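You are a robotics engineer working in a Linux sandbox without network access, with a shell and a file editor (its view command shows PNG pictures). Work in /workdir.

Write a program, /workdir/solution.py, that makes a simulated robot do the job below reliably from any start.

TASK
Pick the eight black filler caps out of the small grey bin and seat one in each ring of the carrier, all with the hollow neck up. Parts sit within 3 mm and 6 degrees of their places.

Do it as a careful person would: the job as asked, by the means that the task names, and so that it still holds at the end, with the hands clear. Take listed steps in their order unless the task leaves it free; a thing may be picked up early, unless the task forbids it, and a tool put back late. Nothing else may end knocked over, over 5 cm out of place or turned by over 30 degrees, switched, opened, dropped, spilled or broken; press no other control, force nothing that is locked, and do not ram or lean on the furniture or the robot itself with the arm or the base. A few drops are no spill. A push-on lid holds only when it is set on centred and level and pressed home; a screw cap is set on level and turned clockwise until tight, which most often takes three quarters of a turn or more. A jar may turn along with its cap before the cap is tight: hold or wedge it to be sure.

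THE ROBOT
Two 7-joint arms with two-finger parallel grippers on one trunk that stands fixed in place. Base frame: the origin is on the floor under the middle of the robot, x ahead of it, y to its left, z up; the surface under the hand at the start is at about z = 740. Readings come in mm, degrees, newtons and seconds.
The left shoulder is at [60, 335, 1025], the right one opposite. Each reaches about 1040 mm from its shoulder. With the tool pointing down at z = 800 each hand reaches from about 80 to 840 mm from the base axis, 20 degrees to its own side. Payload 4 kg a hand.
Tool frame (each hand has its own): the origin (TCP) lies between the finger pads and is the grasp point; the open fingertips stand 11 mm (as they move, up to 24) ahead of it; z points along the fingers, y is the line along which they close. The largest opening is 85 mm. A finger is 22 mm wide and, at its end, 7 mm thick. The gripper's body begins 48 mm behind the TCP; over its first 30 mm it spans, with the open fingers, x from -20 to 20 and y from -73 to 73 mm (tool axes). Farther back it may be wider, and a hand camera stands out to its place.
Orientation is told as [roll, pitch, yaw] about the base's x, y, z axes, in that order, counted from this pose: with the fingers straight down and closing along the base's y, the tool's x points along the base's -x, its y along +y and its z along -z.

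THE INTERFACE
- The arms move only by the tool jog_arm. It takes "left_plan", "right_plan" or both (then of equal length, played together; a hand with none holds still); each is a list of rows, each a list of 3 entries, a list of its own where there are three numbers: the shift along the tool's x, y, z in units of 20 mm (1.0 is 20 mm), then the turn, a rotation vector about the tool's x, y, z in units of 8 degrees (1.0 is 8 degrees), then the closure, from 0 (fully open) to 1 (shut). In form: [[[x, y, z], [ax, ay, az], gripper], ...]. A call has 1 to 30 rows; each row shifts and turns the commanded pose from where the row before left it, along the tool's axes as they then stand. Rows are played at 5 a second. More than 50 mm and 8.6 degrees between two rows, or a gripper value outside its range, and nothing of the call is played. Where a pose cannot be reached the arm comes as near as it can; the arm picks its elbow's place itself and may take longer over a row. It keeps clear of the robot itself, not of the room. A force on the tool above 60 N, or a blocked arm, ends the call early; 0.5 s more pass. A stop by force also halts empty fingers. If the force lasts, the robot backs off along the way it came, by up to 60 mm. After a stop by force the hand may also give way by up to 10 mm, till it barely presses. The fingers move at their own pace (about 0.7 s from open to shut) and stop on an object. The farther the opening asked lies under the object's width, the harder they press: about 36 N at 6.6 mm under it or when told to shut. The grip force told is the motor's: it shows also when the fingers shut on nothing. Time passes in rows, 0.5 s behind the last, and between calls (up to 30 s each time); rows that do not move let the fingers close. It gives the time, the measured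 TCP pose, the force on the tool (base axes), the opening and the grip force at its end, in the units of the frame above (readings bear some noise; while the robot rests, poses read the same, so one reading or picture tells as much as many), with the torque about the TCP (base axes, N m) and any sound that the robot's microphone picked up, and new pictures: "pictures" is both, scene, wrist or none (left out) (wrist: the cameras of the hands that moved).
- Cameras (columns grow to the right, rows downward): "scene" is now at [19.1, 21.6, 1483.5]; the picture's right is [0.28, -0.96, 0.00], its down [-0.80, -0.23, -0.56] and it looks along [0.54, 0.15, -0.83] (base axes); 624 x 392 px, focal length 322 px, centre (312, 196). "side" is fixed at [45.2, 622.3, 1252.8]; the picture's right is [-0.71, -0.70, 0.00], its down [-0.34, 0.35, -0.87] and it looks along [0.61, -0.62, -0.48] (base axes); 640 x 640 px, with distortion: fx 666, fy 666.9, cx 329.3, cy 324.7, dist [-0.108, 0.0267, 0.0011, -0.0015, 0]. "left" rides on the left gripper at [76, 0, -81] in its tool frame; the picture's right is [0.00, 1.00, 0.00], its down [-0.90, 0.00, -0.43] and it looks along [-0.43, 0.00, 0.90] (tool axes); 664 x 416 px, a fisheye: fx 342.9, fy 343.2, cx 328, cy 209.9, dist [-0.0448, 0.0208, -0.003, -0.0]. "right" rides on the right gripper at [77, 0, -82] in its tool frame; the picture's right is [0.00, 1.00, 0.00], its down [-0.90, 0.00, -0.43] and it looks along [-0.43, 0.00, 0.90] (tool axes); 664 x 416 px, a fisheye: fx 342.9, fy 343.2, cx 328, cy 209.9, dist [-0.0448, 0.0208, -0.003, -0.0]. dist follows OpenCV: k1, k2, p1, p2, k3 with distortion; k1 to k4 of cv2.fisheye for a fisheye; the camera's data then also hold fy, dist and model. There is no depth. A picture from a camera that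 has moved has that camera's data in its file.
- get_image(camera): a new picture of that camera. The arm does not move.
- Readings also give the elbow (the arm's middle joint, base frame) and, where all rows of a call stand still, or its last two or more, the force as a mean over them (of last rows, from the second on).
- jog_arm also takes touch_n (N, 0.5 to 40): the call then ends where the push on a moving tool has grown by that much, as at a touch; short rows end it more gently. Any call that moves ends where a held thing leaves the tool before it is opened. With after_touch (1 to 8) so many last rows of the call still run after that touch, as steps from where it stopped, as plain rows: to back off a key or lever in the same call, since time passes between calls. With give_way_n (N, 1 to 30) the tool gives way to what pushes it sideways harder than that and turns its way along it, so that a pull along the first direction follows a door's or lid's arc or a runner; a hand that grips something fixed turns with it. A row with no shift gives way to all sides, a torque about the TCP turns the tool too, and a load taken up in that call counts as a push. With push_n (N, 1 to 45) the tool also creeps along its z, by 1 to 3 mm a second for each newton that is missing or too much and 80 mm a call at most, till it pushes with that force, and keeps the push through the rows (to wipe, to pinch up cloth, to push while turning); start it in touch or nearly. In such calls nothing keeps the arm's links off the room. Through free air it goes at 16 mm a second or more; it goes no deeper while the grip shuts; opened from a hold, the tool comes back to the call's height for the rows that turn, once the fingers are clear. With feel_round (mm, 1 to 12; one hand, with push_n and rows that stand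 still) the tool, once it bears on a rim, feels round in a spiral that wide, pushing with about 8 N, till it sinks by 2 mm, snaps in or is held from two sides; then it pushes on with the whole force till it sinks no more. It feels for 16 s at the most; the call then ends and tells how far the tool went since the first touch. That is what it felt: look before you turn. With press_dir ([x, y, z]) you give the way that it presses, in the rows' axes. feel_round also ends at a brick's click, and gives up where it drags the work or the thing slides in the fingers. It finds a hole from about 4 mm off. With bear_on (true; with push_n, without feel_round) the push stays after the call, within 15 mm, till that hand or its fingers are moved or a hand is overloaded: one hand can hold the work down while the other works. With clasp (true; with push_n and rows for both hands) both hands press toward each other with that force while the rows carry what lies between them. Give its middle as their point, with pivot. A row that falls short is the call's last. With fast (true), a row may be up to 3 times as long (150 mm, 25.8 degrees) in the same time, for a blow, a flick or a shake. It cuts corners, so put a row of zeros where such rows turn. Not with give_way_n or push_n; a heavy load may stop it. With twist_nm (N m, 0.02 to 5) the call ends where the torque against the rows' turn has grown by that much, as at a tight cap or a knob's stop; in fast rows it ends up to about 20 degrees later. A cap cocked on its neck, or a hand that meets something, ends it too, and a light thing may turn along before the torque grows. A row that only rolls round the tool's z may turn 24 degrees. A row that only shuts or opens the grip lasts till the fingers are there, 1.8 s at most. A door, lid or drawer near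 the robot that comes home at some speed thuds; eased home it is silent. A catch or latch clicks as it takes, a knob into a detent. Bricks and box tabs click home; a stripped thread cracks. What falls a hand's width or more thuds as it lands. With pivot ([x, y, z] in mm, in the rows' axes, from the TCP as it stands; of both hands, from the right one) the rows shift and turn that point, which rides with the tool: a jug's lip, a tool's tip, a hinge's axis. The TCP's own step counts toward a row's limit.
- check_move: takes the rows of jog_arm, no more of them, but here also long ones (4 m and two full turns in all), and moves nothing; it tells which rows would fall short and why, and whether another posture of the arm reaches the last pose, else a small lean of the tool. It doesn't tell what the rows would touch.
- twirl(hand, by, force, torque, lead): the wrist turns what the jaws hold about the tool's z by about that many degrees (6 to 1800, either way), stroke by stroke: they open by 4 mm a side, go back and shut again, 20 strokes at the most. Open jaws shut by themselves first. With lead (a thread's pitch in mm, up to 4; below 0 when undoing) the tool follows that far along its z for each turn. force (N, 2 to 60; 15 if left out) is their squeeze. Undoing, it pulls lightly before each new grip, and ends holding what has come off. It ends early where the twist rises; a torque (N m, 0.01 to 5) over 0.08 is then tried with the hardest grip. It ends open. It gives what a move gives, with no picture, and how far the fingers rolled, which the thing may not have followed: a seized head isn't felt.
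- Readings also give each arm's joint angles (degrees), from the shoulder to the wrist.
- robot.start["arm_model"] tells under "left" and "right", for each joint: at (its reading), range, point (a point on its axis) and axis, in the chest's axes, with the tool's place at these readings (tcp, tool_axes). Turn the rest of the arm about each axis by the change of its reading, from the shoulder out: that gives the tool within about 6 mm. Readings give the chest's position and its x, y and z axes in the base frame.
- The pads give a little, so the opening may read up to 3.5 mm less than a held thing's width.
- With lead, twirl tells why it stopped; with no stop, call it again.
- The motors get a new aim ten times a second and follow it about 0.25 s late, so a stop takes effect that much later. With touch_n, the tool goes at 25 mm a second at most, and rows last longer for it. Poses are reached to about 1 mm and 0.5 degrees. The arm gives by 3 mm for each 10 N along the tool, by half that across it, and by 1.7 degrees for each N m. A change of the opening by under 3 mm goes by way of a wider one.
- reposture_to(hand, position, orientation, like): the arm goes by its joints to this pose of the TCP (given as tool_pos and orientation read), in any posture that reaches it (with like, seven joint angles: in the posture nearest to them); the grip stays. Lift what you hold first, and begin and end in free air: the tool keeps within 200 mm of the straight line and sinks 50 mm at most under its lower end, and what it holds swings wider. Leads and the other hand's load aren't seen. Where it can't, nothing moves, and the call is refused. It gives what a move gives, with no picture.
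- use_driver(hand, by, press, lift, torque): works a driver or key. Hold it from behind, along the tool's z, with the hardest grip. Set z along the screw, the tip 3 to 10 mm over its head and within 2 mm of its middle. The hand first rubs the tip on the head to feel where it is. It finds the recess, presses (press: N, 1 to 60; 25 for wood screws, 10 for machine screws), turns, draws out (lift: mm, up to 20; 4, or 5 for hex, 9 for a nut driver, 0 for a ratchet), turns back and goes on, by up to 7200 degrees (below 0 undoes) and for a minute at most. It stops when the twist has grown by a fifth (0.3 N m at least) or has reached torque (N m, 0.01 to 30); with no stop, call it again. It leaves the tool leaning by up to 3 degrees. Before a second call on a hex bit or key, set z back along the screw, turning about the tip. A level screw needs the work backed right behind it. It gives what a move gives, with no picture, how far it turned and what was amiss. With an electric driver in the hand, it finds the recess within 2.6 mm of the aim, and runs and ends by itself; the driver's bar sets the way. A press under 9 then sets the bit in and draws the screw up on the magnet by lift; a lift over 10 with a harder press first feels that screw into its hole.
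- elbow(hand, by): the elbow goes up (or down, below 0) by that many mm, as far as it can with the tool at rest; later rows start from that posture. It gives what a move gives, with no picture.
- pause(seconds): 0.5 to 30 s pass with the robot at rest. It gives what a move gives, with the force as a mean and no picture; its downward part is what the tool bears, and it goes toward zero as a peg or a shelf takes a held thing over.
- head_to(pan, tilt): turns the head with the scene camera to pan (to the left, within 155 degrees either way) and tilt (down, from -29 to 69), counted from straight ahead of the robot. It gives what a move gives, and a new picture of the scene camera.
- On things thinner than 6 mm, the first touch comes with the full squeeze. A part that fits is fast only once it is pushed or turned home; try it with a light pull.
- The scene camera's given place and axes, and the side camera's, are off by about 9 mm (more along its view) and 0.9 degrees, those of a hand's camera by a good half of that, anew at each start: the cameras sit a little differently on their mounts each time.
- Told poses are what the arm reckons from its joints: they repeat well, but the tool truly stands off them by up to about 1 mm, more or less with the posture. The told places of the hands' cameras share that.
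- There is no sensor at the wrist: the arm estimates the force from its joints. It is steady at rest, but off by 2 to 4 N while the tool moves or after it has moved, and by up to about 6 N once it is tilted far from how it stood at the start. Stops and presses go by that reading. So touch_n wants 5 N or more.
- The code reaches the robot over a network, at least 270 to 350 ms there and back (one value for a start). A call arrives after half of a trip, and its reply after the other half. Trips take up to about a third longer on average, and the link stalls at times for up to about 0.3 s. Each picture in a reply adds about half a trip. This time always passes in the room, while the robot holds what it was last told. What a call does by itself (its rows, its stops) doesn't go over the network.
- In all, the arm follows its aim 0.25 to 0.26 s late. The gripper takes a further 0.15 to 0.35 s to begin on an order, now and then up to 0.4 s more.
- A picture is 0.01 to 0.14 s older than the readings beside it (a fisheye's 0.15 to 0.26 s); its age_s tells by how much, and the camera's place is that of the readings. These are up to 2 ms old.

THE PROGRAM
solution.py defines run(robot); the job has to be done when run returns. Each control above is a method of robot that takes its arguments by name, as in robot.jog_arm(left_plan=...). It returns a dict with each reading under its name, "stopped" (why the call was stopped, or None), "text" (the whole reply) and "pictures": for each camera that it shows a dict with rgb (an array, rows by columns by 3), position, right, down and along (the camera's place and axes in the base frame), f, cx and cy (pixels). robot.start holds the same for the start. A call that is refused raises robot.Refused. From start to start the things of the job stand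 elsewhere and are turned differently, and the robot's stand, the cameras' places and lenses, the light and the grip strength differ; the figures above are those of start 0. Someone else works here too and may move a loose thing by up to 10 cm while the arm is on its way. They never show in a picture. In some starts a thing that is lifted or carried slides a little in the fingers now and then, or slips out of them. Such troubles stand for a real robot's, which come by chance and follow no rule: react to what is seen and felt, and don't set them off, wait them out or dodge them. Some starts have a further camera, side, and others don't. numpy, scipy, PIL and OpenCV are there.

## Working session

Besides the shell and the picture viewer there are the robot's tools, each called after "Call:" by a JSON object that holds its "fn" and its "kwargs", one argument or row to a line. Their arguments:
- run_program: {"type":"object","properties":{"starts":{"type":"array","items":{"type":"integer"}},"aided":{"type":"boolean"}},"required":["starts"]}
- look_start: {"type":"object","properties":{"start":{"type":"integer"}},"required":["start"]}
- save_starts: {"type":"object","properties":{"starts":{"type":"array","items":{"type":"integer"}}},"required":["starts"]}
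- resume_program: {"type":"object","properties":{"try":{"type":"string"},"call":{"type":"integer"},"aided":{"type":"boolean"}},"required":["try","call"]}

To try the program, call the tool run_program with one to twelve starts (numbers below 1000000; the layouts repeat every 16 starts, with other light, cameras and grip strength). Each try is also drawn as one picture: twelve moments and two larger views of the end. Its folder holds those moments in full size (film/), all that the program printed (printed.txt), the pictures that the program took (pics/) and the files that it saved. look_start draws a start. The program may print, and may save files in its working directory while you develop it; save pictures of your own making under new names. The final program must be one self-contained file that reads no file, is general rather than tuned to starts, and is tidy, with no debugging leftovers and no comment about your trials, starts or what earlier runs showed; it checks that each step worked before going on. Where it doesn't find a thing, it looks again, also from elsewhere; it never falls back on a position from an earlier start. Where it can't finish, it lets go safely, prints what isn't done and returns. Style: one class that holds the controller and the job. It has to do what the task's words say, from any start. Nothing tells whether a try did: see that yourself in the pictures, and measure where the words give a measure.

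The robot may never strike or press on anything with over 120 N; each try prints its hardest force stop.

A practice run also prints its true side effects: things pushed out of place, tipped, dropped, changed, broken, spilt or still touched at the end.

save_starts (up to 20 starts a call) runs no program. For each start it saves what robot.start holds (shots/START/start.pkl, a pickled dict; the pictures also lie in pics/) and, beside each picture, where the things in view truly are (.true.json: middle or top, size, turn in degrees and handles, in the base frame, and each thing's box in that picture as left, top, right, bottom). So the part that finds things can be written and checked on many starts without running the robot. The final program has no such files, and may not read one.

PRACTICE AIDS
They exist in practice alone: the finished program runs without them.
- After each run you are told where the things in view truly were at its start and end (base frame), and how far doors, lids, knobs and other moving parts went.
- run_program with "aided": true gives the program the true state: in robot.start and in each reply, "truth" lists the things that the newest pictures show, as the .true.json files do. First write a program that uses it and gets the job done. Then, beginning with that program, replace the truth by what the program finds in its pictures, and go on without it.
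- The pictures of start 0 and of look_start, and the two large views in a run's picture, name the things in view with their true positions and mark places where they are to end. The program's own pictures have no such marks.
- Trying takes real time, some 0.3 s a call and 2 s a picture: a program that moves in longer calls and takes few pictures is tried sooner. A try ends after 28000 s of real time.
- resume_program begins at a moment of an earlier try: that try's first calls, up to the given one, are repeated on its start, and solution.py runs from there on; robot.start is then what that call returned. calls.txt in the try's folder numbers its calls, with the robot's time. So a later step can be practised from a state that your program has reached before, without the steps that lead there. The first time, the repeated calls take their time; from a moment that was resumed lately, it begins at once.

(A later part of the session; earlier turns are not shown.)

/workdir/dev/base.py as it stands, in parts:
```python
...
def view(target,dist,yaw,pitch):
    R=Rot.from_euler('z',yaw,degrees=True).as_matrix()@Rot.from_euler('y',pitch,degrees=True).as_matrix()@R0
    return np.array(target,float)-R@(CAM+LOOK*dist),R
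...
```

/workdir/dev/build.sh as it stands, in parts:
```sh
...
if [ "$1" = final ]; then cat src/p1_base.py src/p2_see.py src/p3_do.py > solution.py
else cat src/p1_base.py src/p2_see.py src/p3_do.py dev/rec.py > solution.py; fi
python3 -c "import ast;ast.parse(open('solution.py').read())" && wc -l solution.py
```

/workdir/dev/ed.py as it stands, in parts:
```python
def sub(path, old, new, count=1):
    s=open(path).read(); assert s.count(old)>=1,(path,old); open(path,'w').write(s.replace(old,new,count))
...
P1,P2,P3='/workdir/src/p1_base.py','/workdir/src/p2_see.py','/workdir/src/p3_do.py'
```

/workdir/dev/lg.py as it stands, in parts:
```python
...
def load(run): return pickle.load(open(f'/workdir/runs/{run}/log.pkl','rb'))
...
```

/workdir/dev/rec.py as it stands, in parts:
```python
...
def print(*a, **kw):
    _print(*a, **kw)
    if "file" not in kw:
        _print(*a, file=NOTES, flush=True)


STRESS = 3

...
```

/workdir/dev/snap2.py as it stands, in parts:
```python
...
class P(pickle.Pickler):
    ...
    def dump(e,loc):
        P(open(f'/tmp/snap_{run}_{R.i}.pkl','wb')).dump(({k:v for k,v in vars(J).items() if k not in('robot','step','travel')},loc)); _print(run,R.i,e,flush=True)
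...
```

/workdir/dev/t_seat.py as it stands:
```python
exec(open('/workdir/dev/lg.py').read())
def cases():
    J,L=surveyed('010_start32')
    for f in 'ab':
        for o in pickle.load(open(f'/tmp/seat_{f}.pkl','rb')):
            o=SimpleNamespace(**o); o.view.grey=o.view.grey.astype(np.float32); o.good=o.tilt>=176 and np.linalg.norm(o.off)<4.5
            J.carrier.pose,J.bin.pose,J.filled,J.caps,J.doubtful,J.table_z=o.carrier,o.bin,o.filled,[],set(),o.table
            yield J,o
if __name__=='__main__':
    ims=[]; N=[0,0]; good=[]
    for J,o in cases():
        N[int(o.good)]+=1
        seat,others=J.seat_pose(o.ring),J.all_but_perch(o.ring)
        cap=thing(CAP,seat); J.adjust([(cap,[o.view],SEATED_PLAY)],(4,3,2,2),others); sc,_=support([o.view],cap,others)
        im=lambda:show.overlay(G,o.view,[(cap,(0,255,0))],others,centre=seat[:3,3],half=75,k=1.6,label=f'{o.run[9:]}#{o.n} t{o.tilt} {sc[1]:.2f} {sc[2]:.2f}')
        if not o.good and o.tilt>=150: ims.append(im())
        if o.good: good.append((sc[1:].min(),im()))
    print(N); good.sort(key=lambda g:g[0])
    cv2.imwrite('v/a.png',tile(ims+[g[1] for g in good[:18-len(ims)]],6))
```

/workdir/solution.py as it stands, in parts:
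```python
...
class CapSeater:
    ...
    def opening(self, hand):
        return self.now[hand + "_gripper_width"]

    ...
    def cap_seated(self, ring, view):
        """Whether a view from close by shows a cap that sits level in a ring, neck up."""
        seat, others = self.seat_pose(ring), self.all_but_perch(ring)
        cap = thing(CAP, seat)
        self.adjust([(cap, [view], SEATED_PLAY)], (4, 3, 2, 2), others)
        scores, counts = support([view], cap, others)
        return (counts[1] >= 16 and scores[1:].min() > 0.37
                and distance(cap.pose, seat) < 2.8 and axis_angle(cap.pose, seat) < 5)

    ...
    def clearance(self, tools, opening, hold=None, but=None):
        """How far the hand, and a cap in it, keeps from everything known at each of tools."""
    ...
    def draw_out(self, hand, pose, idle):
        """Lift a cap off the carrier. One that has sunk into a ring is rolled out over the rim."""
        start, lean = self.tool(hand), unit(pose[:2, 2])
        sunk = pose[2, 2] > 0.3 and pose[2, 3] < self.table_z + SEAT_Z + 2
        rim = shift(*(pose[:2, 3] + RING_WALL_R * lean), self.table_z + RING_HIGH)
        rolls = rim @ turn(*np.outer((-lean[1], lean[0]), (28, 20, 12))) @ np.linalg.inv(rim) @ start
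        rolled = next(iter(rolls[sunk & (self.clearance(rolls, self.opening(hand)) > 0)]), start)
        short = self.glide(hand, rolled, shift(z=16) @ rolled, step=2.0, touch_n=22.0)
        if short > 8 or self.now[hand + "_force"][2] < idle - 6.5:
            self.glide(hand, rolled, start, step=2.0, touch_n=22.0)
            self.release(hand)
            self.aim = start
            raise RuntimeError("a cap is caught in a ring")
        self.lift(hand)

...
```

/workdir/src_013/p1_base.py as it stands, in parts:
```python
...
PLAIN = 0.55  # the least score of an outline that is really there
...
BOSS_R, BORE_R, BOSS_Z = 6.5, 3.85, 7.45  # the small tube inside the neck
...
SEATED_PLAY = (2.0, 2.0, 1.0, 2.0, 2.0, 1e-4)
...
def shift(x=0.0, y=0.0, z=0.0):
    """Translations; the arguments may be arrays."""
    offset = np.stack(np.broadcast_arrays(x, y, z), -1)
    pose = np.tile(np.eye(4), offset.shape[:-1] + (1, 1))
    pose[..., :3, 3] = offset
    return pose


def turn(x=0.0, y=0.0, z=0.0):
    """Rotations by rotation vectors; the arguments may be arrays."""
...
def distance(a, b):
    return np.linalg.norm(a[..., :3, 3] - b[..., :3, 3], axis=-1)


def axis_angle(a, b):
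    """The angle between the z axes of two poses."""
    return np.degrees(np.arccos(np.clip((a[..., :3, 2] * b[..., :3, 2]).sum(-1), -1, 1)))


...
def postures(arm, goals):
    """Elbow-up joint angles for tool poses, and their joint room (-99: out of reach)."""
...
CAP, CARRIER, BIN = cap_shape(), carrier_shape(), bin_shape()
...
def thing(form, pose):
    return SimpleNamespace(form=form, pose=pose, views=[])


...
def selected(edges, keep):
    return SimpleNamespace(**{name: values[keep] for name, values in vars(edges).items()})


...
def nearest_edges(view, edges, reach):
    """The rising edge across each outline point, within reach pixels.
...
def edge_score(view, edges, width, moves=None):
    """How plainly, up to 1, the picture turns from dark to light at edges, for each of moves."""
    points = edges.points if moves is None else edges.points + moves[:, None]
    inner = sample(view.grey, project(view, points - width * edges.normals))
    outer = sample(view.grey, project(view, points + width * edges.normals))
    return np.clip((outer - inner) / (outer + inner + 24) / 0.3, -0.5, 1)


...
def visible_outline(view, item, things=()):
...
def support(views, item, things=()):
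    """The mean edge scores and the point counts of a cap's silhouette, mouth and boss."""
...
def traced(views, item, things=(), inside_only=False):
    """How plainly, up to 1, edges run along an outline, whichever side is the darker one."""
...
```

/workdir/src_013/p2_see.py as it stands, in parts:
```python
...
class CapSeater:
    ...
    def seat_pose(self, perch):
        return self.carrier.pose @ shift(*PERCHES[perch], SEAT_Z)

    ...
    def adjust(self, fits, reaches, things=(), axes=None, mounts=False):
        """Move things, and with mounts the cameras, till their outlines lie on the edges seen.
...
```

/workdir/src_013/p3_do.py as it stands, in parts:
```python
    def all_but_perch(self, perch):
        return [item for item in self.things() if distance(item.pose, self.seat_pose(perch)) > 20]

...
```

```bash
cd /workdir && cat > dev/t_seat2.py <<'E'
exec(open('/workdir/dev/t_seat.py').read().split("if __name__")[0])
R=[]
for J,o in cases():
    seat,others=J.seat_pose(o.ring),J.all_but_perch(o.ring)
    cap=thing(CAP,seat); J.adjust([(cap,[o.view],SEATED_PLAY)],(4,3,2,2),others); sc,cn=support([o.view],cap,others)
    tr=traced([o.view],cap,inside_only=True)
    e=visible_outline(o.view,cap,others); m=selected(e,e.part==1)
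    px=distance(o.view.pose,cap.pose)/o.view.focal[0]
    s=edge_score(o.view,m,max(1.2,1.5*px)) if len(m.points) else np.zeros(1)
    off,con,scale=nearest_edges(o.view,m,4) if len(m.points) else (np.zeros(1),)*3
    # free fit: lean allowed
    best=[]
    for lean in [(0,0)]+[(22*np.cos(a),22*np.sin(a)) for a in np.arange(8)*np.pi/4]:
        pose=cap.pose@shift(z=BOSS_Z)@turn(*lean)@shift(z=-BOSS_Z)
        c=thing(CAP,pose); J.adjust([(c,[o.view],(3,3,3,6,6,1e-4))],(4,3,2,2),others)
        s2,c2=support([o.view],c,others)
        best.append((s2[1]+s2[2] if c2[1]>=16 else -1,axis_angle(c.pose,seat),traced([o.view],c,inside_only=True)))
    R.append(dict(good=o.good,tilt=o.tilt,run=o.run,n=o.n,sil=sc[0],mouth=sc[1],boss=sc[2],cn=cn[1],d=distance(cap.pose,seat),ang=axis_angle(cap.pose,seat),tr=tr,
       q25=np.percentile(s,25),rms=np.sqrt(np.mean((off/np.maximum(scale,1e-3))**2)),best=best))
pickle.dump(R,open('/tmp/seat_R.pkl','wb'))
E
time python3 dev/t_seat2.py && python3 - <<'E'
import pickle,numpy as np
R=pickle.load(open('/tmp/seat_R.pkl','rb'))
for k in ('sil','mouth','boss','d','ang','tr','q25','rms'):
    g=np.array([r[k] for r in R if r['good']]); b=np.array([r[k] for r in R if not r['good'] and r['tilt']>=140])
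    print(k,'good',np.percentile(g,(0,1,3,10,50,90,97,100)).round(2),'bad',len(b),np.percentile(b,(0,10,50,90,100)).round(2))
for r in R:
    if not r['good'] and (r['tilt']>=140 or min(r['mouth'],r['boss'])>0.3):
        bb=max(r['best']); print(r['run'],r['n'],r['tilt'],{k:round(float(r[k]),2) for k in ('sil','mouth','boss','cn','d','ang','tr','q25','rms')},np.round(bb,2),np.round(r['best'][0],2))
g=np.array([[*max(r['best']),*r['best'][0],r['mouth']+r['boss']] for r in R if r['good']])
print(np.percentile(g[:,1],(50,90,97,100)), np.percentile(g[:,0]-g[:,6],(50,90,97,100)), np.percentile(g[:,4],(50,90,97,100)))
E
```

```text
sil good [0.   0.   0.   0.   0.   0.   0.99 1.  ] bad 20 [0. 0. 0. 0. 0.]
mouth good [0.48 0.58 0.64 0.69 0.95 1.   1.   1.  ] bad 20 [-0.06 -0.01  0.13  0.42  0.66]
boss good [0.4  0.52 0.69 0.84 0.99 1.   1.   1.  ] bad 20 [-0.01  0.01  0.15  0.7   0.84]
d good [0.07 0.1  0.12 0.25 0.61 1.12 1.25 1.67] bad 20 [0.4  0.44 0.75 1.06 1.67]
ang good [0.03 0.04 0.08 0.13 0.33 0.59 0.67 1.18] bad 20 [0.04 0.06 0.12 0.37 0.4 ]
tr good [0.57 0.65 0.66 0.7  0.87 0.95 0.96 0.98] bad 20 [0.07 0.1  0.28 0.65 0.68]
q25 good [0.15 0.26 0.36 0.64 1.   1.   1.   1.  ] bad 20 [-0.5  -0.5  -0.28 -0.05  0.25]
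rms good [0.28 0.34 0.35 0.42 0.75 1.18 1.27 1.37] bad 20 [1.08 1.15 1.37 1.51 1.73]
014_start123 55 141 {'sil': 0.0, 'mouth': 0.03, 'boss': 0.06, 'cn': 32.0, 'd': 0.91, 'ang': 0.11, 'tr': 0.11, 'q25': -0.47, 'rms': 1.43} [ 0.24 22.48  0.16] [0.16 1.02 0.18]
014_start123 59 141 {'sil': 0.0, 'mouth': 0.13, 'boss': 0.01, 'cn': 32.0, 'd': 0.7, 'ang': 0.12, 'tr': 0.19, 'q25': -0.5, 'rms': 1.37} [ 0.33 19.57  0.12] [0.13 0.46 0.13]
014_start123 63 141 {'sil': 0.0, 'mouth': -0.02, 'boss': 0.05, 'cn': 32.0, 'd': 0.59, 'ang': 0.06, 'tr': 0.07, 'q25': -0.45, 'rms': 1.73} [ 0.25 24.26  0.08] [0.06 0.34 0.06]
014_start136 176 147 {'sil': 0.0, 'mouth': -0.01, 'boss': -0.01, 'cn': 32.0, 'd': 0.7, 'ang': 0.13, 'tr': 0.24, 'q25': -0.5, 'rms': 1.5} [ 0.28 22.84  0.26] [-0.    0.32  0.22]
014_start136 180 147 {'sil': 0.0, 'mouth': 0.15, 'boss': 0.17, 'cn': 32.0, 'd': 0.84, 'ang': 0.07, 'tr': 0.31, 'q25': -0.26, 'rms': 1.53} [ 0.71 20.87  0.27] [0.31 1.55 0.28]
014_start136 184 147 {'sil': 0.0, 'mouth': 0.13, 'boss': 0.03, 'cn': 32.0, 'd': 0.48, 'ang': 0.06, 'tr': 0.25, 'q25': -0.2, 'rms': 1.37} [ 0.4  22.5   0.07] [0.15 0.43 0.24]
014_start144 262 155 {'sil': 0.0, 'mouth': 0.37, 'boss': 0.75, 'cn': 32.0, 'd': 1.67, 'ang': 0.4, 'tr': 0.59, 'q25': -0.0, 'rms': 1.48} [ 1.83 23.24  0.89] [1.25 3.58 0.64]
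014_start144 266 155 {'sil': 0.0, 'mouth': 0.66, 'boss': 0.7, 'cn': 32.0, 'd': 1.05, 'ang': 0.11, 'tr': 0.66, 'q25': 0.25, 'rms': 1.1} [ 1.79 18.85  0.82] [1.57 4.53 0.7 ]
014_start154 243 140 {'sil': 0.0, 'mouth': 0.05, 'boss': 0.17, 'cn': 32.0, 'd': 0.55, 'ang': 0.13, 'tr': 0.16, 'q25': -0.31, 'rms': 1.08} [ 0.41 23.17 -0.03] [0.23 0.93 0.12]
014_start154 247 140 {'sil': 0.0, 'mouth': 0.11, 'boss': -0.01, 'cn': 32.0, 'd': 0.45, 'ang': 0.06, 'tr': 0.08, 'q25': -0.1, 'rms': 1.2} [ 0.24 21.43  0.07] [0.14 0.69 0.09]
014_start154 251 140 {'sil': 0.0, 'mouth': 0.06, 'boss': 0.08, 'cn': 32.0, 'd': 1.13, 'ang': 0.14, 'tr': 0.31, 'q25': -0.5, 'rms': 1.4} [ 0.5  21.95  0.21] [0.25 0.12 0.28]
024_start143 95 155 {'sil': 0.0, 'mouth': 0.41, 'boss': 0.84, 'cn': 32.0, 'd': 0.66, 'ang': 0.39, 'tr': 0.65, 'q25': -0.06, 'rms': 1.15} [ 1.99 24.07  0.93] [1.41 4.51 0.72]
024_start143 99 155 {'sil': 0.0, 'mouth': 0.36, 'boss': 0.24, 'cn': 32.0, 'd': 0.4, 'ang': 0.18, 'tr': 0.39, 'q25': -0.12, 'rms': 1.25} [ 1.84 22.5   0.87] [0.84 3.2  0.37]
024_start143 103 155 {'sil': 0.0, 'mouth': 0.46, 'boss': 0.62, 'cn': 32.0, 'd': 1.0, 'ang': 0.37, 'tr': 0.68, 'q25': -0.05, 'rms': 1.15} [ 1.33 21.26  0.77] [1.23 6.17 0.71]
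024_start143 214 145 {'sil': 0.0, 'mouth': 0.22, 'boss': 0.13, 'cn': 32.0, 'd': 0.85, 'ang': 0.13, 'tr': 0.3, 'q25': -0.36, 'rms': 1.27} [ 0.55 21.17  0.35] [0.33 0.9  0.3 ]
024_start143 218 145 {'sil': 0.0, 'mouth': 0.29, 'boss': 0.43, 'cn': 32.0, 'd': 0.81, 'ang': 0.12, 'tr': 0.4, 'q25': -0.1, 'rms': 1.38} [ 1.41 24.76  0.69] [0.93 2.27 0.44]
024_start143 222 145 {'sil': 0.0, 'mouth': 0.16, 'boss': 0.48, 'cn': 32.0, 'd': 0.87, 'ang': 0.04, 'tr': 0.48, 'q25': -0.23, 'rms': 1.43} [ 1.5  26.42  0.81] [0.79 1.69 0.52]
023_start154 179 141 {'sil': 0.0, 'mouth': 0.0, 'boss': 0.16, 'cn': 32.0, 'd': 0.42, 'ang': 0.13, 'tr': 0.1, 'q25': -0.41, 'rms': 1.39} [ 0.42 21.26  0.12] [0.18 1.37 0.08]
023_start154 183 141 {'sil': 0.0, 'mouth': 0.07, 'boss': 0.12, 'cn': 32.0, 'd': 0.65, 'ang': 0.1, 'tr': 0.12, 'q25': -0.3, 'rms': 1.27} [ 0.27 22.09  0.06] [0.2  0.55 0.14]
023_start154 187 141 {'sil': 0.0, 'mouth': -0.06, 'boss': 0.08, 'cn': 32.0, 'd': 0.96, 'ang': 0.17, 'tr': 0.2, 'q25': -0.49, 'rms': 1.32} [ 0.26 20.8   0.23] [0.2  1.04 0.27]
[ 1.45597371  2.42327005 18.91694278 25.53985225] [0.         0.01193448 0.03139644 0.24251701] [1.42377459 2.28786879 2.57718558 2.92468637]
real	1m6.255s
user	1m6.122s
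sys	0m0.449s
```

```bash
cd /workdir && python3 - <<'E'
exec(open('dev/ed.py').read())
import inspect
print(open('dev/ed.py').read())
E
cat runs/024_start135/notes.txt | cut -c1-220 | sed -n 1,80p; cat dev/calls.py
```

```text
def sub(path, old, new, count=1):
    s=open(path).read(); assert s.count(old)>=1,(path,old); open(path,'w').write(s.replace(old,new,count))
def between(path,a,b,new):
    s=open(path).read(); i=s.index(a); j=s.index(b,i) if b else len(s); open(path,'w').write(s[:i]+new+s[j:])
P1,P2,P3='/workdir/src/p1_base.py','/workdir/src/p2_see.py','/workdir/src/p3_do.py'

[48s #12] plan left 38.2 6.5 tilt 0 cost 0.9 [671.3 -59.5 762. ]
[48s #12] survey: filled [] doubtful [] table 739.9 carrier [584.9 265.  739.9] bin [ 672.1 -109.6  739.9] caps [(671, -59, 761, 18), (587, -21, 762, 18), (678, -157, 761, 18), (583, -199, 761, 17), (758, -198, 761, 179)
[48s #12] plan left 38.2 6.5 tilt 0 cost 0.9 [671.3 -59.5 762. ]
[63s #17]   look_at err [ 0.5 -0.4  0.3] tilt 162/162 3 views; caps 8
[63s #17] plan left 38.2 6.5 tilt 0 cost 0.4 [671.5 -59.4 762.3]
[69s #20]   look_at err [ 0.5 -0.4  0.3] tilt 162/162 3 views; caps 8
[75s #22]   grasp left 38.9 F [1.1, -1.2, 2.0]
[77s #23] seat left
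[84s #27] DROP at [686.8 201.5 869.4] 38.2
Looking again: a cap slipped out of the left hand.
[98s #34] plan right 38.2 6.5 tilt -10 cost 0.8 [ 756.5 -108.5  761.7]
[98s #34] survey: filled [] doubtful [0, 3, 4, 8] table 739.4 carrier [585.  265.6 739.4] bin [ 671.7 -109.7  739.4] caps [(587, -21, 762, 18), (678, -157, 761, 18), (583, -199, 761, 17), (758, -198, 761, 179), (488, -11
[98s #34] INSPECT 0
[111s #39] INSPECT 8
[115s #43] INSPECT 3
[121s #47]   RING 3 amiss err [-1.1  8.4  5.5] tilt 180/139
[130s #51]   RING 3 amiss err [-0.8  7.6  5.4] tilt 180/139
[142s #55]   RING 3 amiss err [-0.9  8.   5.8] tilt 180/139
[142s #55]   on_ring err [-0.9  1.  -0.8] tilt 138/139
[142s #55] plan left 38.2 2.0 tilt -40 cost 34.4 [709.1 203.  796.2]
[160s #59]   grasp left 38.4 F [2.0, -0.4, 5.2]
[160s #59] draw_out left idle 0.1 F [2.0, -0.4, 5.2] z -6.2
   #60 jog_arm left hand out of reach, approached as far as the arm can: row 4 (row 4: joint 4 at its end
   #61 jog_arm stopped in row 8 (left hand): the force on the tool changed by as much as was asked; the c
[165s #61]   release left F [-0.3, -2.9, 5.8] cap at [699.7 198.5 801.3] carrier err [-0.3  0.3]
Looking again: a cap is caught in a ring.
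   #63 jog_arm left hand out of reach, approached as far as the arm can: row 2 (row 2: joint 4 at its end
   #64 jog_arm left hand out of reach, approached as far as the arm can: row 2 (row 2: joint 4 at its end
[186s #70] plan right 38.2 6.5 tilt 0 cost 0.7 [ 756.5 -108.5  761.7]
[186s #70] survey: filled [] doubtful [3, 4, 5] table 739.6 carrier [584.8 265.5 739.6] bin [ 671.6 -109.7  739.6] caps [(587, -21, 762, 18), (678, -157, 761, 18), (583, -199, 761, 17), (758, -198, 761, 179), (488, -112,
[186s #70] INSPECT 3
[198s #75]   RING 3 amiss err [0.5 7.4 4.4] tilt 180/130
[207s #79]   RING 3 amiss err [0.8 6.6 4.4] tilt 180/130
[219s #83]   RING 3 amiss err [0.8 7.3 4.9] tilt 180/130
[219s #83]   on_ring err [0.4 4.5 2.1] tilt 133/130
[219s #83] plan left 38.2 5.0 tilt 50 cost 29.1 [708.4 207.5 800.1]
[241s #87]   grasp left 39.1 F [2.6, -2.5, 3.6]
[241s #87] draw_out left idle 0.0 F [2.6, -2.5, 3.6] z -2.5
   #88 jog_arm left hand out of reach, approached as far as the arm can: row 5 (row 5: joint 4 at its end
   #89 jog_arm stopped in row 9 (left hand): the force on the tool changed by as much as was asked; the c
[245s #89]   release left F [0.3, -0.2, 2.1] cap at [703.2 205.4 802.7] carrier err [-0.6  0.5]
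Looking again: a cap is caught in a ring.
   #91 jog_arm left hand out of reach, approached as far as the arm can: row 3 (row 3: joint 4 at its end
[262s #98] plan right 38.2 6.5 tilt 0 cost 0.7 [ 756.5 -108.5  761.7]
[262s #98] survey: filled [] doubtful [3, 4, 5] table 739.3 carrier [583.6 265.  739.3] bin [ 671.9 -110.   739.3] caps [(587, -21, 762, 18), (678, -157, 761, 18), (583, -199, 761, 17), (758, -198, 761, 179), (488, -112,
[262s #98] INSPECT 3
[274s #103]   RING 3 amiss err [-0.   6.8  4.3] tilt 180/132
[282s #107]   RING 3 amiss err [0.2 6.1 4.5] tilt 180/132
[295s #111]   RING 3 amiss err [0.2 6.5 5. ] tilt 180/132
[295s #111]   on_ring err [-0.8  0.9 -1. ] tilt 131/132
[295s #111] plan left 38.2 2.0 tilt -50 cost 47.1 [706.2 203.9 797. ]
[312s #115]   grasp left 38.9 F [1.8, -3.3, 1.4]
[312s #115] draw_out left idle -0.3 F [1.8, -3.3, 1.4] z -5.4
   #116 jog_arm left hand out of reach, approached as far as the arm can: row 5 (row 5: joint 4 at its end
[318s #117]   release left F [9.4, -3.2, 4.8] cap at [708.3 203.6 793.9] carrier err [0.1 0.2]
Looking again: a cap is caught in a ring.
[338s #125] plan right 38.2 6.5 tilt 0 cost 0.7 [ 756.5 -108.5  761.7]
[338s #125] survey: filled [] doubtful [3, 4, 5] table 739.2 carrier [583.8 265.1 739.2] bin [ 671.6 -110.4  739.2] caps [(587, -21, 762, 18), (678, -157, 761, 18), (583, -199, 761, 17), (758, -198, 761, 179), (488, -112
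[338s #125] INSPECT 3
[352s #130]   RING 3 amiss err [2.  7.9 3.3] tilt 180/124
[360s #134]   RING 3 amiss err [2.4 7.2 3.5] tilt 180/124
[373s #138]   RING 3 amiss err [2.6 7.7 4. ] tilt 180/124
[373s #138]   on_ring err [0.6 1.9 1.2] tilt 124/124
[373s #138] plan none
Looking again: there is no way to take what lies askew on the carrier.
[395s #144] plan right 38.2 6.5 tilt 0 cost 0.7 [ 756.5 -108.5  761.7]
[395s #144] survey: filled [] doubtful [3, 4, 5] table 739.4 carrier [583.8 265.4 739.4] bin [ 671.8 -109.8  739.4] caps [(587, -21, 762, 18), (678, -157, 761, 18), (583, -199, 761, 17), (758, -198, 761, 179), (488, -112
[395s #144] INSPECT 3
[407s #149]   RING 3 amiss err [1.9 7.8 3.4] tilt 180/124
[416s #153]   RING 3 amiss err [2.2 7.2 3.6] tilt 180/124
[428s #157]   RING 3 amiss err [2.2 7.7 4.1] tilt 180/124
[428s #157]   on_ring err [ 0.2  0.7 -0.9] tilt 123/124
[428s #157] plan none
Looking again: there is no way to take what lies askew on the carrier.
[450s #163] plan right 38.2 6.5 tilt 0 cost 0.7 [ 756.5 -108.5  761.7]
[450s #163] survey: filled [] doubtful [3, 4, 5] table 739.2 carrier [583.6 265.1 739.2] bin [ 671.8 -110.2  739.2] caps [(587, -21, 762, 18), (678, -157, 761, 18), (583, -199, 761, 17), (758, -198, 761, 179), (488, -112
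[450s #163] INSPECT 3
[462s #168]   RING 3 amiss err [2.  7.9 3.3] tilt 180/124
[470s #172]   RING 3 amiss err [2.2 7.1 3.6] tilt 180/124
[483s #176]   RING 3 amiss err [2.5 7.7 4. ] tilt 180/124
exec(open('/workdir/dev/lg.py').read())
np.set_printoptions(precision=0,suppress=True,linewidth=220)
L=load(sys.argv[1])
for n in range(int(sys.argv[2]),int(sys.argv[3])+1):
    name,kw,r=L[n]
    if name in('get_image','pause'): continue
    h=kw.get('hand') or ('left' if 'left_plan' in kw else 'right')
    if isinstance(r,str): print(n,name,h,'REFUSED',np.array(kw['position'])); continue
    print(n,name[:4],h[0],'rows',len(kw.get(h+'_plan',[])),'t%.1f'%r['t'],r[h+'_tool_pos'],np.array(r[h+'_orientation']),np.array(r[h+'_joint angles']),'w',r[h+'_gripper_width'],'F',r[h+'_force'],(r['stopped'] or '')[:40])
```

```bash
cd /workdir && python3 - <<'E'
exec(open('dev/ed.py').read())
sub(P3,"""        return (counts[1] >= 16 and scores[1:].min() > 0.37
""","""        return (counts[1] >= 16 and scores[1] > PLAIN and scores[2] > 0.37
""")
sub(P3,"""        rolled = next(iter(rolls[sunk & (self.clearance(rolls, self.opening(hand)) > 0)]), start)
""","""        free = (self.clearance(rolls, self.opening(hand)) > 0) & (postures(self.arms[hand], rolls)[1] > -12)
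        rolled = next(iter(rolls[sunk & free]), start)
""")
sub('dev/rec.py','STRESS = 3','STRESS = 0')
E
cat dev/build.sh; dev/build.sh; python3 -c "import ast;ast.parse(open('solution.py').read())"; grep -n "limits\[3" src/p1_base.py
```

```text
#!/bin/bash
cd /workdir
if [ "$1" = final ]; then cat src/p1_base.py src/p2_see.py src/p3_do.py > solution.py
else cat src/p1_base.py src/p2_see.py src/p3_do.py dev/rec.py > solution.py; fi
python3 -c "import ast;ast.parse(open('solution.py').read())" && wc -l solution.py
1712 solution.py
167:    limits[3, 0] += 12.0  # a stretched elbow has no reach to spare
```

Call:
{"fn": "run_program", "kwargs": {
  "starts": [200,201,202,203,204,205,206,207,208,209,210,211],
  "aided": true
}}

```text
start 200: the program ran to its end; ended at 548 s after 255 calls; force stops 0; side effects: none; picture: runs/025_start200/film.png
truly, at the start (base frame, mm): ring carrier middle [578.0, 264.0, 772.0], turned -17.0 degrees; black filler cap middle [588.0, -72.0, 762.0], turned -70.0 degrees; black filler cap middle [570.0, -165.0, 762.0], turned -164.0 degrees; black filler cap middle [584.0, -250.0, 762.0], turned 160.0 degrees; black filler cap middle [671.0, -109.0, 762.0], turned 70.0 degrees; black filler cap middle [679.0, -207.0, 762.0], turned -140.0 degrees; black filler cap middle [760.0, -71.0, 762.0], turned -20.0 degrees; black filler cap middle [756.0, -158.0, 762.0], turned 115.0 degrees; black filler cap middle [758.0, -248.0, 762.0], turned 50.0 degrees; small parts bin middle [672.0, -160.0, 770.0], turned -90.0 degrees
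truly, at the end (base frame, mm): ring carrier middle [578.0, 264.0, 772.0], turned -17.0 degrees; black filler cap middle [635.0, 313.0, 803.0], turned -17.0 degrees; black filler cap middle [522.0, 215.0, 803.0], turned -23.0 degrees; black filler cap middle [483.0, 360.0, 803.0], turned -53.0 degrees; black filler cap middle [713.0, 290.0, 803.0], turned 104.0 degrees; black filler cap middle [558.0, 337.0, 803.0], turned -49.0 degrees; black filler cap middle [598.0, 192.0, 803.0], turned -11.0 degrees; black filler cap middle [445.0, 238.0, 803.0], turned 132.0 degrees; black filler cap middle [674.0, 168.0, 803.0], turned -168.0 degrees; parts board middle [666.0, 565.0, 561.0], turned -90.0 degrees; small parts bin middle [672.0, -160.0, 770.0], turned -90.0 degrees
Done: all caps are seen to sit in their rings.
end: t 547.8 calls 255 cpu 50 filled 8

start 201: the program ran to its end; ended at 540 s after 253 calls; force stops 0; side effects: none; picture: runs/025_start201/film.png
truly, at the start (base frame, mm): ring carrier middle [585.0, 92.0, 772.0], turned 12.0 degrees; black filler cap middle [538.0, -172.0, 762.0], turned -70.0 degrees; black filler cap middle [517.0, -450.0, 757.0], turned 85.0 degrees; black filler cap middle [534.0, -350.0, 762.0], turned 160.0 degrees; black filler cap middle [621.0, -209.0, 762.0], turned 70.0 degrees; black filler cap middle [629.0, -307.0, 762.0], turned -140.0 degrees; black filler cap middle [710.0, -171.0, 762.0], turned -20.0 degrees; black filler cap middle [706.0, -258.0, 762.0], turned 115.0 degrees; black filler cap middle [872.0, -345.0, 757.0], turned -80.0 degrees; small parts bin middle [622.0, -260.0, 770.0], turned -90.0 degrees
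truly, at the end (base frame, mm): ring carrier middle [585.0, 92.0, 772.0], turned 12.0 degrees; black filler cap middle [716.0, 55.0, 803.0], turned -93.0 degrees; black filler cap middle [689.0, 180.0, 803.0], turned -137.0 degrees; black filler cap middle [611.0, 164.0, 803.0], turned -91.0 degrees; black filler cap middle [481.0, 4.0, 803.0], turned 70.0 degrees; black filler cap middle [638.0, 38.0, 803.0], turned -136.0 degrees; black filler cap middle [533.0, 146.0, 803.0], turned 51.0 degrees; black filler cap middle [559.0, 21.0, 803.0], turned 131.0 degrees; black filler cap middle [454.0, 129.0, 803.0], turned 93.0 degrees; small parts bin middle [622.0, -260.0, 770.0], turned -90.0 degrees
Done: all caps are seen to sit in their rings.
end: t 539.4 calls 253 cpu 61 filled 8

start 202: the program ran to its end; ended at 520 s after 243 calls; force stops 0; side effects: none; picture: runs/025_start202/film.png
truly, at the start (base frame, mm): ring carrier middle [551.0, 260.0, 772.0], turned -28.0 degrees; black filler cap middle [538.0, -22.0, 762.0], turned -70.0 degrees; black filler cap middle [407.0, -36.0, 757.0], turned 163.0 degrees; black filler cap middle [534.0, -200.0, 762.0], turned 160.0 degrees; black filler cap middle [621.0, -60.0, 762.0], turned 70.0 degrees; black filler cap middle [628.0, -158.0, 762.0], turned -140.0 degrees; black filler cap middle [710.0, -21.0, 762.0], turned -20.0 degrees; black filler cap middle [706.0, -108.0, 762.0], turned 115.0 degrees; black filler cap middle [618.0, -295.0, 757.0], turned 94.0 degrees; small parts bin middle [622.0, -110.0, 770.0], turned -90.0 degrees
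truly, at the end (base frame, mm): ring carrier middle [551.0, 260.0, 772.0], turned -28.0 degrees; black filler cap middle [616.0, 298.0, 803.0], turned -67.0 degrees; black filler cap middle [556.0, 184.0, 803.0], turned -77.0 degrees; black filler cap middle [475.0, 374.0, 803.0], turned -179.0 degrees; black filler cap middle [688.0, 260.0, 803.0], turned 93.0 degrees; black filler cap middle [626.0, 147.0, 803.0], turned -103.0 degrees; black filler cap middle [415.0, 260.0, 803.0], turned 136.0 degrees; black filler cap middle [546.0, 335.0, 803.0], turned 115.0 degrees; black filler cap middle [486.0, 223.0, 803.0], turned -133.0 degrees; small parts bin middle [622.0, -110.0, 770.0], turned -90.0 degrees
Done: all caps are seen to sit in their rings.
end: t 519.5 calls 243 cpu 57 filled 8

start 203: the program ran to its end; ended at 504 s after 244 calls; force stops 0; side effects: none; picture: runs/025_start203/film.png
truly, at the start (base frame, mm): ring carrier middle [563.0, 235.0, 772.0], turned 64.0 degrees; black filler cap middle [538.0, -72.0, 762.0], turned -70.0 degrees; black filler cap middle [543.0, -164.0, 762.0], turned 25.0 degrees; black filler cap middle [534.0, -250.0, 762.0], turned 160.0 degrees; black filler cap middle [621.0, -110.0, 762.0], turned 70.0 degrees; black filler cap middle [628.0, -208.0, 762.0], turned -140.0 degrees; black filler cap middle [710.0, -71.0, 762.0], turned -20.0 degrees; black filler cap middle [706.0, -158.0, 762.0], turned 115.0 degrees; black filler cap middle [878.0, -227.0, 757.0], turned -69.0 degrees; small parts bin middle [622.0, -160.0, 770.0], turned -90.0 degrees
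truly, at the end (base frame, mm): ring carrier middle [563.0, 235.0, 772.0], turned 64.0 degrees; black filler cap middle [603.0, 171.0, 803.0], turned -116.0 degrees; black filler cap middle [674.0, 315.0, 803.0], turned 112.0 degrees; black filler cap middle [487.0, 227.0, 803.0], turned -87.0 degrees; black filler cap middle [568.0, 99.0, 803.0], turned 26.0 degrees; black filler cap middle [452.0, 154.0, 803.0], turned -72.0 degrees; black filler cap middle [557.0, 371.0, 803.0], turned 130.0 degrees; black filler cap middle [638.0, 243.0, 803.0], turned -111.0 degrees; black filler cap middle [522.0, 299.0, 803.0], turned 149.0 degrees; small parts bin middle [622.0, -160.0, 770.0], turned -90.0 degrees; leaflet middle [898.0, 53.0, 873.0], turned -91.0 degrees
Done: all caps are seen to sit in their rings.
end: t 503.6 calls 244 cpu 57 filled 8

start 204: the program ran to its end; ended at 582 s after 268 calls; force stops 0; side effects: none; picture: runs/025_start204/film.png
truly, at the start (base frame, mm): ring carrier middle [543.0, 95.0, 772.0], turned 14.0 degrees; black filler cap middle [538.0, -172.0, 762.0], turned -70.0 degrees; black filler cap middle [401.0, -220.0, 757.0], turned 109.0 degrees; black filler cap middle [534.0, -350.0, 762.0], turned 160.0 degrees; black filler cap middle [621.0, -209.0, 762.0], turned 70.0 degrees; black filler cap middle [629.0, -307.0, 762.0], turned -140.0 degrees; black filler cap middle [710.0, -171.0, 762.0], turned -20.0 degrees; black filler cap middle [706.0, -258.0, 762.0], turned 115.0 degrees; black filler cap middle [740.0, -440.0, 757.0], turned -84.0 degrees; small parts bin middle [622.0, -260.0, 770.0], turned -90.0 degrees; leaflet middle [894.0, -36.0, 873.0], turned -88.0 degrees
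truly, at the end (base frame, mm): ring carrier middle [543.0, 95.0, 772.0], turned 14.0 degrees; black filler cap middle [442.0, 5.0, 803.0], turned -62.0 degrees; black filler cap middle [567.0, 167.0, 803.0], turned 110.0 degrees; black filler cap middle [644.0, 186.0, 803.0], turned -74.0 degrees; black filler cap middle [675.0, 61.0, 803.0], turned -32.0 degrees; black filler cap middle [597.0, 43.0, 803.0], turned -69.0 degrees; black filler cap middle [412.0, 129.0, 803.0], turned 98.0 degrees; black filler cap middle [519.0, 24.0, 803.0], turned 120.0 degrees; black filler cap middle [490.0, 148.0, 803.0], turned 27.0 degrees
Done: all caps are seen to sit in their rings.
end: t 581.7 calls 268 cpu 65 filled 8

start 205: the program ran to its end; ended at 498 s after 238 calls; force stops 0; side effects: none; picture: runs/025_start205/film.png
truly, at the start (base frame, mm): ring carrier middle [633.0, 373.0, 772.0], turned 105.0 degrees; black filler cap middle [588.0, -22.0, 762.0], turned -70.0 degrees; black filler cap middle [487.0, -82.0, 757.0], turned 22.0 degrees; black filler cap middle [584.0, -200.0, 762.0], turned 160.0 degrees; black filler cap middle [671.0, -59.0, 762.0], turned 70.0 degrees; black filler cap middle [679.0, -157.0, 762.0], turned -140.0 degrees; black filler cap middle [760.0, -21.0, 762.0], turned -20.0 degrees; black filler cap middle [756.0, -108.0, 762.0], turned 115.0 degrees; black filler cap middle [758.0, -198.0, 762.0], turned 50.0 degrees; small parts bin middle [672.0, -110.0, 770.0], turned -90.0 degrees
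truly, at the end (base frame, mm): ring carrier middle [633.0, 373.0, 772.0], turned 105.0 degrees; black filler cap middle [685.0, 427.0, 803.0], turned -24.0 degrees; black filler cap middle [725.0, 273.0, 803.0], turned 98.0 degrees; black filler cap middle [600.0, 240.0, 803.0], turned -74.0 degrees; black filler cap middle [664.0, 506.0, 803.0], turned 77.0 degrees; black filler cap middle [580.0, 318.0, 803.0], turned -61.0 degrees; black filler cap middle [560.0, 395.0, 803.0], turned -172.0 degrees; black filler cap middle [704.0, 351.0, 803.0], turned 142.0 degrees; black filler cap middle [541.0, 473.0, 803.0], turned 43.0 degrees; small parts bin middle [672.0, -110.0, 770.0], turned -90.0 degrees; leaflet middle [940.0, 129.0, 873.0], turned -90.0 degrees
Done: all caps are seen to sit in their rings.
end: t 497.5 calls 238 cpu 55 filled 8

start 206: the program ran to its end; ended at 552 s after 248 calls; force stops 0; side effects: none; picture: runs/025_start206/film.png
truly, at the start (base frame, mm): ring carrier middle [563.0, 159.0, 772.0], turned 126.0 degrees; black filler cap middle [538.0, -172.0, 762.0], turned -70.0 degrees; black filler cap middle [543.0, -264.0, 762.0], turned 25.0 degrees; black filler cap middle [534.0, -350.0, 762.0], turned 160.0 degrees; black filler cap middle [621.0, -209.0, 762.0], turned 70.0 degrees; black filler cap middle [629.0, -307.0, 762.0], turned -140.0 degrees; black filler cap middle [710.0, -171.0, 762.0], turned -20.0 degrees; black filler cap middle [706.0, -258.0, 762.0], turned 115.0 degrees; black filler cap middle [580.0, -448.0, 757.0], turned 178.0 degrees; small parts bin middle [622.0, -260.0, 770.0], turned -90.0 degrees
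truly, at the end (base frame, mm): ring carrier middle [563.0, 159.0, 772.0], turned 126.0 degrees; black filler cap middle [637.0, 164.0, 803.0], turned 51.0 degrees; black filler cap middle [487.0, 153.0, 803.0], turned 131.0 degrees; black filler cap middle [581.0, 24.0, 803.0], turned -106.0 degrees; black filler cap middle [686.0, 99.0, 803.0], turned -9.0 degrees; black filler cap middle [543.0, 293.0, 803.0], turned -53.0 degrees; black filler cap middle [535.0, 89.0, 803.0], turned -14.0 degrees; black filler cap middle [590.0, 229.0, 803.0], turned -80.0 degrees; black filler cap middle [440.0, 218.0, 803.0], turned 50.0 degrees; small parts bin middle [622.0, -260.0, 770.0], turned -90.0 degrees
Done: all caps are seen to sit in their rings.
end: t 551.7 calls 248 cpu 59 filled 8

start 207: the program ran to its end; ended at 569 s after 257 calls; force stops 0; side effects: none; picture: runs/025_start207/film.png
truly, at the start (base frame, mm): ring carrier middle [563.0, 249.0, 772.0], turned 91.0 degrees; black filler cap middle [538.0, -72.0, 762.0], turned -70.0 degrees; black filler cap middle [382.0, -106.0, 757.0], turned 118.0 degrees; black filler cap middle [534.0, -250.0, 762.0], turned 160.0 degrees; black filler cap middle [621.0, -109.0, 762.0], turned 70.0 degrees; black filler cap middle [629.0, -207.0, 762.0], turned -140.0 degrees; black filler cap middle [660.0, 25.0, 757.0], turned -66.0 degrees; black filler cap middle [706.0, -158.0, 762.0], turned 115.0 degrees; black filler cap middle [726.0, -259.0, 762.0], turned -119.0 degrees; small parts bin middle [622.0, -160.0, 770.0], turned -90.0 degrees
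truly, at the end (base frame, mm): ring carrier middle [563.0, 249.0, 772.0], turned 91.0 degrees; black filler cap middle [627.0, 210.0, 803.0], turned -53.0 degrees; black filler cap middle [498.0, 367.0, 803.0], turned -133.0 degrees; black filler cap middle [501.0, 128.0, 803.0], turned -102.0 degrees; black filler cap middle [630.0, 130.0, 803.0], turned -16.0 degrees; black filler cap middle [500.0, 207.0, 803.0], turned -70.0 degrees; black filler cap middle [625.0, 369.0, 803.0], turned -44.0 degrees; black filler cap middle [627.0, 290.0, 803.0], turned -102.0 degrees; black filler cap middle [499.0, 288.0, 803.0], turned 27.0 degrees; parts board middle [616.0, 565.0, 561.0], turned -90.0 degrees; small parts bin middle [622.0, -160.0, 770.0], turned -90.0 degrees; carrier bar middle [619.0, 650.0, 576.0], turned 0.0 degrees
Done: all caps are seen to sit in their rings.
end: t 568.3 calls 257 cpu 64 filled 8

start 208: the program ran to its end; ended at 497 s after 233 calls; force stops 0; side effects: none; picture: runs/025_start208/film.png
truly, at the start (base frame, mm): ring carrier middle [588.0, 221.0, 772.0], turned 22.0 degrees; black filler cap middle [588.0, -22.0, 762.0], turned -70.0 degrees; black filler cap middle [593.0, -114.0, 762.0], turned 25.0 degrees; black filler cap middle [584.0, -200.0, 762.0], turned 160.0 degrees; black filler cap middle [671.0, -59.0, 762.0], turned 70.0 degrees; black filler cap middle [679.0, -157.0, 762.0], turned -140.0 degrees; black filler cap middle [791.0, -27.0, 762.0], turned 174.0 degrees; black filler cap middle [756.0, -108.0, 762.0], turned 115.0 degrees; black filler cap middle [758.0, -198.0, 762.0], turned 50.0 degrees; small parts bin middle [672.0, -110.0, 770.0], turned -90.0 degrees
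truly, at the end (base frame, mm): ring carrier middle [588.0, 221.0, 772.0], turned 22.0 degrees; black filler cap middle [724.0, 206.0, 803.0], turned -37.0 degrees; black filler cap middle [676.0, 326.0, 803.0], turned -30.0 degrees; black filler cap middle [648.0, 177.0, 803.0], turned -84.0 degrees; black filler cap middle [502.0, 117.0, 803.0], turned 67.0 degrees; black filler cap middle [575.0, 147.0, 803.0], turned -113.0 degrees; black filler cap middle [527.0, 266.0, 803.0], turned -44.0 degrees; black filler cap middle [452.0, 236.0, 803.0], turned 119.0 degrees; black filler cap middle [601.0, 295.0, 803.0], turned -74.0 degrees; small parts bin middle [672.0, -110.0, 770.0], turned -90.0 degrees; leaflet middle [942.0, 95.0, 873.0], turned -90.0 degrees
Done: all caps are seen to sit in their rings.
end: t 496.8 calls 233 cpu 54 filled 8

start 209: the program ran to its end; ended at 547 s after 247 calls; force stops 0; side effects: none; picture: runs/025_start209/film.png
truly, at the start (base frame, mm): ring carrier middle [640.0, 290.0, 772.0], turned 177.0 degrees; black filler cap middle [588.0, -22.0, 762.0], turned -70.0 degrees; black filler cap middle [486.0, 123.0, 757.0], turned -96.0 degrees; black filler cap middle [584.0, -200.0, 762.0], turned 160.0 degrees; black filler cap middle [671.0, -59.0, 762.0], turned 70.0 degrees; black filler cap middle [679.0, -157.0, 762.0], turned -140.0 degrees; black filler cap middle [773.0, 117.0, 757.0], turned -37.0 degrees; black filler cap middle [756.0, -108.0, 762.0], turned 115.0 degrees; black filler cap middle [769.0, -307.0, 757.0], turned -67.0 degrees; small parts bin middle [672.0, -110.0, 770.0], turned -90.0 degrees
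truly, at the end (base frame, mm): ring carrier middle [640.0, 290.0, 772.0], turned 177.0 degrees; black filler cap middle [763.0, 347.0, 803.0], turned -26.0 degrees; black filler cap middle [677.0, 225.0, 803.0], turned -39.0 degrees; black filler cap middle [523.0, 359.0, 803.0], turned -65.0 degrees; black filler cap middle [683.0, 352.0, 803.0], turned 80.0 degrees; black filler cap middle [517.0, 233.0, 803.0], turned -77.0 degrees; black filler cap middle [596.0, 228.0, 803.0], turned 162.0 degrees; black filler cap middle [603.0, 356.0, 803.0], turned 117.0 degrees; black filler cap middle [757.0, 221.0, 803.0], turned -77.0 degrees
Done: all caps are seen to sit in their rings.
end: t 546.6 calls 247 cpu 63 filled 8

start 210: the program ran to its end; ended at 564 s after 252 calls; force stops 0; side effects: none; picture: runs/025_start210/film.png
truly, at the start (base frame, mm): ring carrier middle [612.0, 371.0, 772.0], turned -111.0 degrees; black filler cap middle [538.0, 28.0, 762.0], turned -70.0 degrees; black filler cap middle [842.0, -144.0, 757.0], turned -149.0 degrees; black filler cap middle [534.0, -150.0, 762.0], turned 160.0 degrees; black filler cap middle [621.0, -9.0, 762.0], turned 70.0 degrees; black filler cap middle [629.0, -107.0, 762.0], turned -140.0 degrees; black filler cap middle [710.0, 29.0, 762.0], turned -20.0 degrees; black filler cap middle [706.0, -58.0, 762.0], turned 115.0 degrees; black filler cap middle [481.0, -257.0, 757.0], turned 126.0 degrees; small parts bin middle [622.0, -60.0, 770.0], turned -90.0 degrees
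truly, at the end (base frame, mm): ring carrier middle [612.0, 371.0, 772.0], turned -111.0 degrees; black filler cap middle [686.0, 385.0, 803.0], turned -26.0 degrees; black filler cap middle [538.0, 356.0, 803.0], turned -170.0 degrees; black filler cap middle [629.0, 235.0, 803.0], turned -58.0 degrees; black filler cap middle [714.0, 461.0, 803.0], turned 168.0 degrees; black filler cap middle [511.0, 281.0, 803.0], turned -98.0 degrees; black filler cap middle [566.0, 431.0, 803.0], turned -145.0 degrees; black filler cap middle [658.0, 311.0, 803.0], turned 118.0 degrees; black filler cap middle [595.0, 505.0, 803.0], turned -170.0 degrees; small parts bin middle [622.0, -60.0, 770.0], turned -90.0 degrees; leaflet middle [892.0, 151.0, 873.0], turned -91.0 degrees
Done: all caps are seen to sit in their rings.
end: t 563.6 calls 252 cpu 62 filled 8

start 211: the program ran to its end; ended at 553 s after 245 calls; force stops 0; side effects: none; picture: runs/025_start211/film.png
truly, at the start (base frame, mm): ring carrier middle [587.0, 321.0, 772.0], turned 73.0 degrees; black filler cap middle [538.0, -72.0, 762.0], turned -70.0 degrees; black filler cap middle [543.0, -164.0, 762.0], turned 25.0 degrees; black filler cap middle [534.0, -250.0, 762.0], turned 160.0 degrees; black filler cap middle [621.0, -109.0, 762.0], turned 70.0 degrees; black filler cap middle [629.0, -207.0, 762.0], turned -140.0 degrees; black filler cap middle [578.0, 65.0, 757.0], turned 140.0 degrees; black filler cap middle [706.0, -158.0, 762.0], turned 115.0 degrees; black filler cap middle [382.0, -269.0, 757.0], turned -117.0 degrees; small parts bin middle [622.0, -160.0, 770.0], turned -90.0 degrees
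truly, at the end (base frame, mm): ring carrier middle [587.0, 321.0, 772.0], turned 73.0 degrees; black filler cap middle [684.0, 417.0, 803.0], turned -21.0 degrees; black filler cap middle [538.0, 378.0, 803.0], turned 59.0 degrees; black filler cap middle [636.0, 264.0, 803.0], turned -64.0 degrees; black filler cap middle [612.0, 187.0, 803.0], turned -32.0 degrees; black filler cap middle [490.0, 226.0, 803.0], turned -47.0 degrees; black filler cap middle [562.0, 455.0, 803.0], turned 114.0 degrees; black filler cap middle [660.0, 340.0, 803.0], turned 149.0 degrees; black filler cap middle [514.0, 302.0, 803.0], turned -111.0 degrees; small parts bin middle [622.0, -160.0, 770.0], turned -90.0 degrees; leaflet middle [889.0, 83.0, 873.0], turned -90.0 degrees
Done: all caps are seen to sit in their rings.
end: t 552.0 calls 245 cpu 54 filled 8
```

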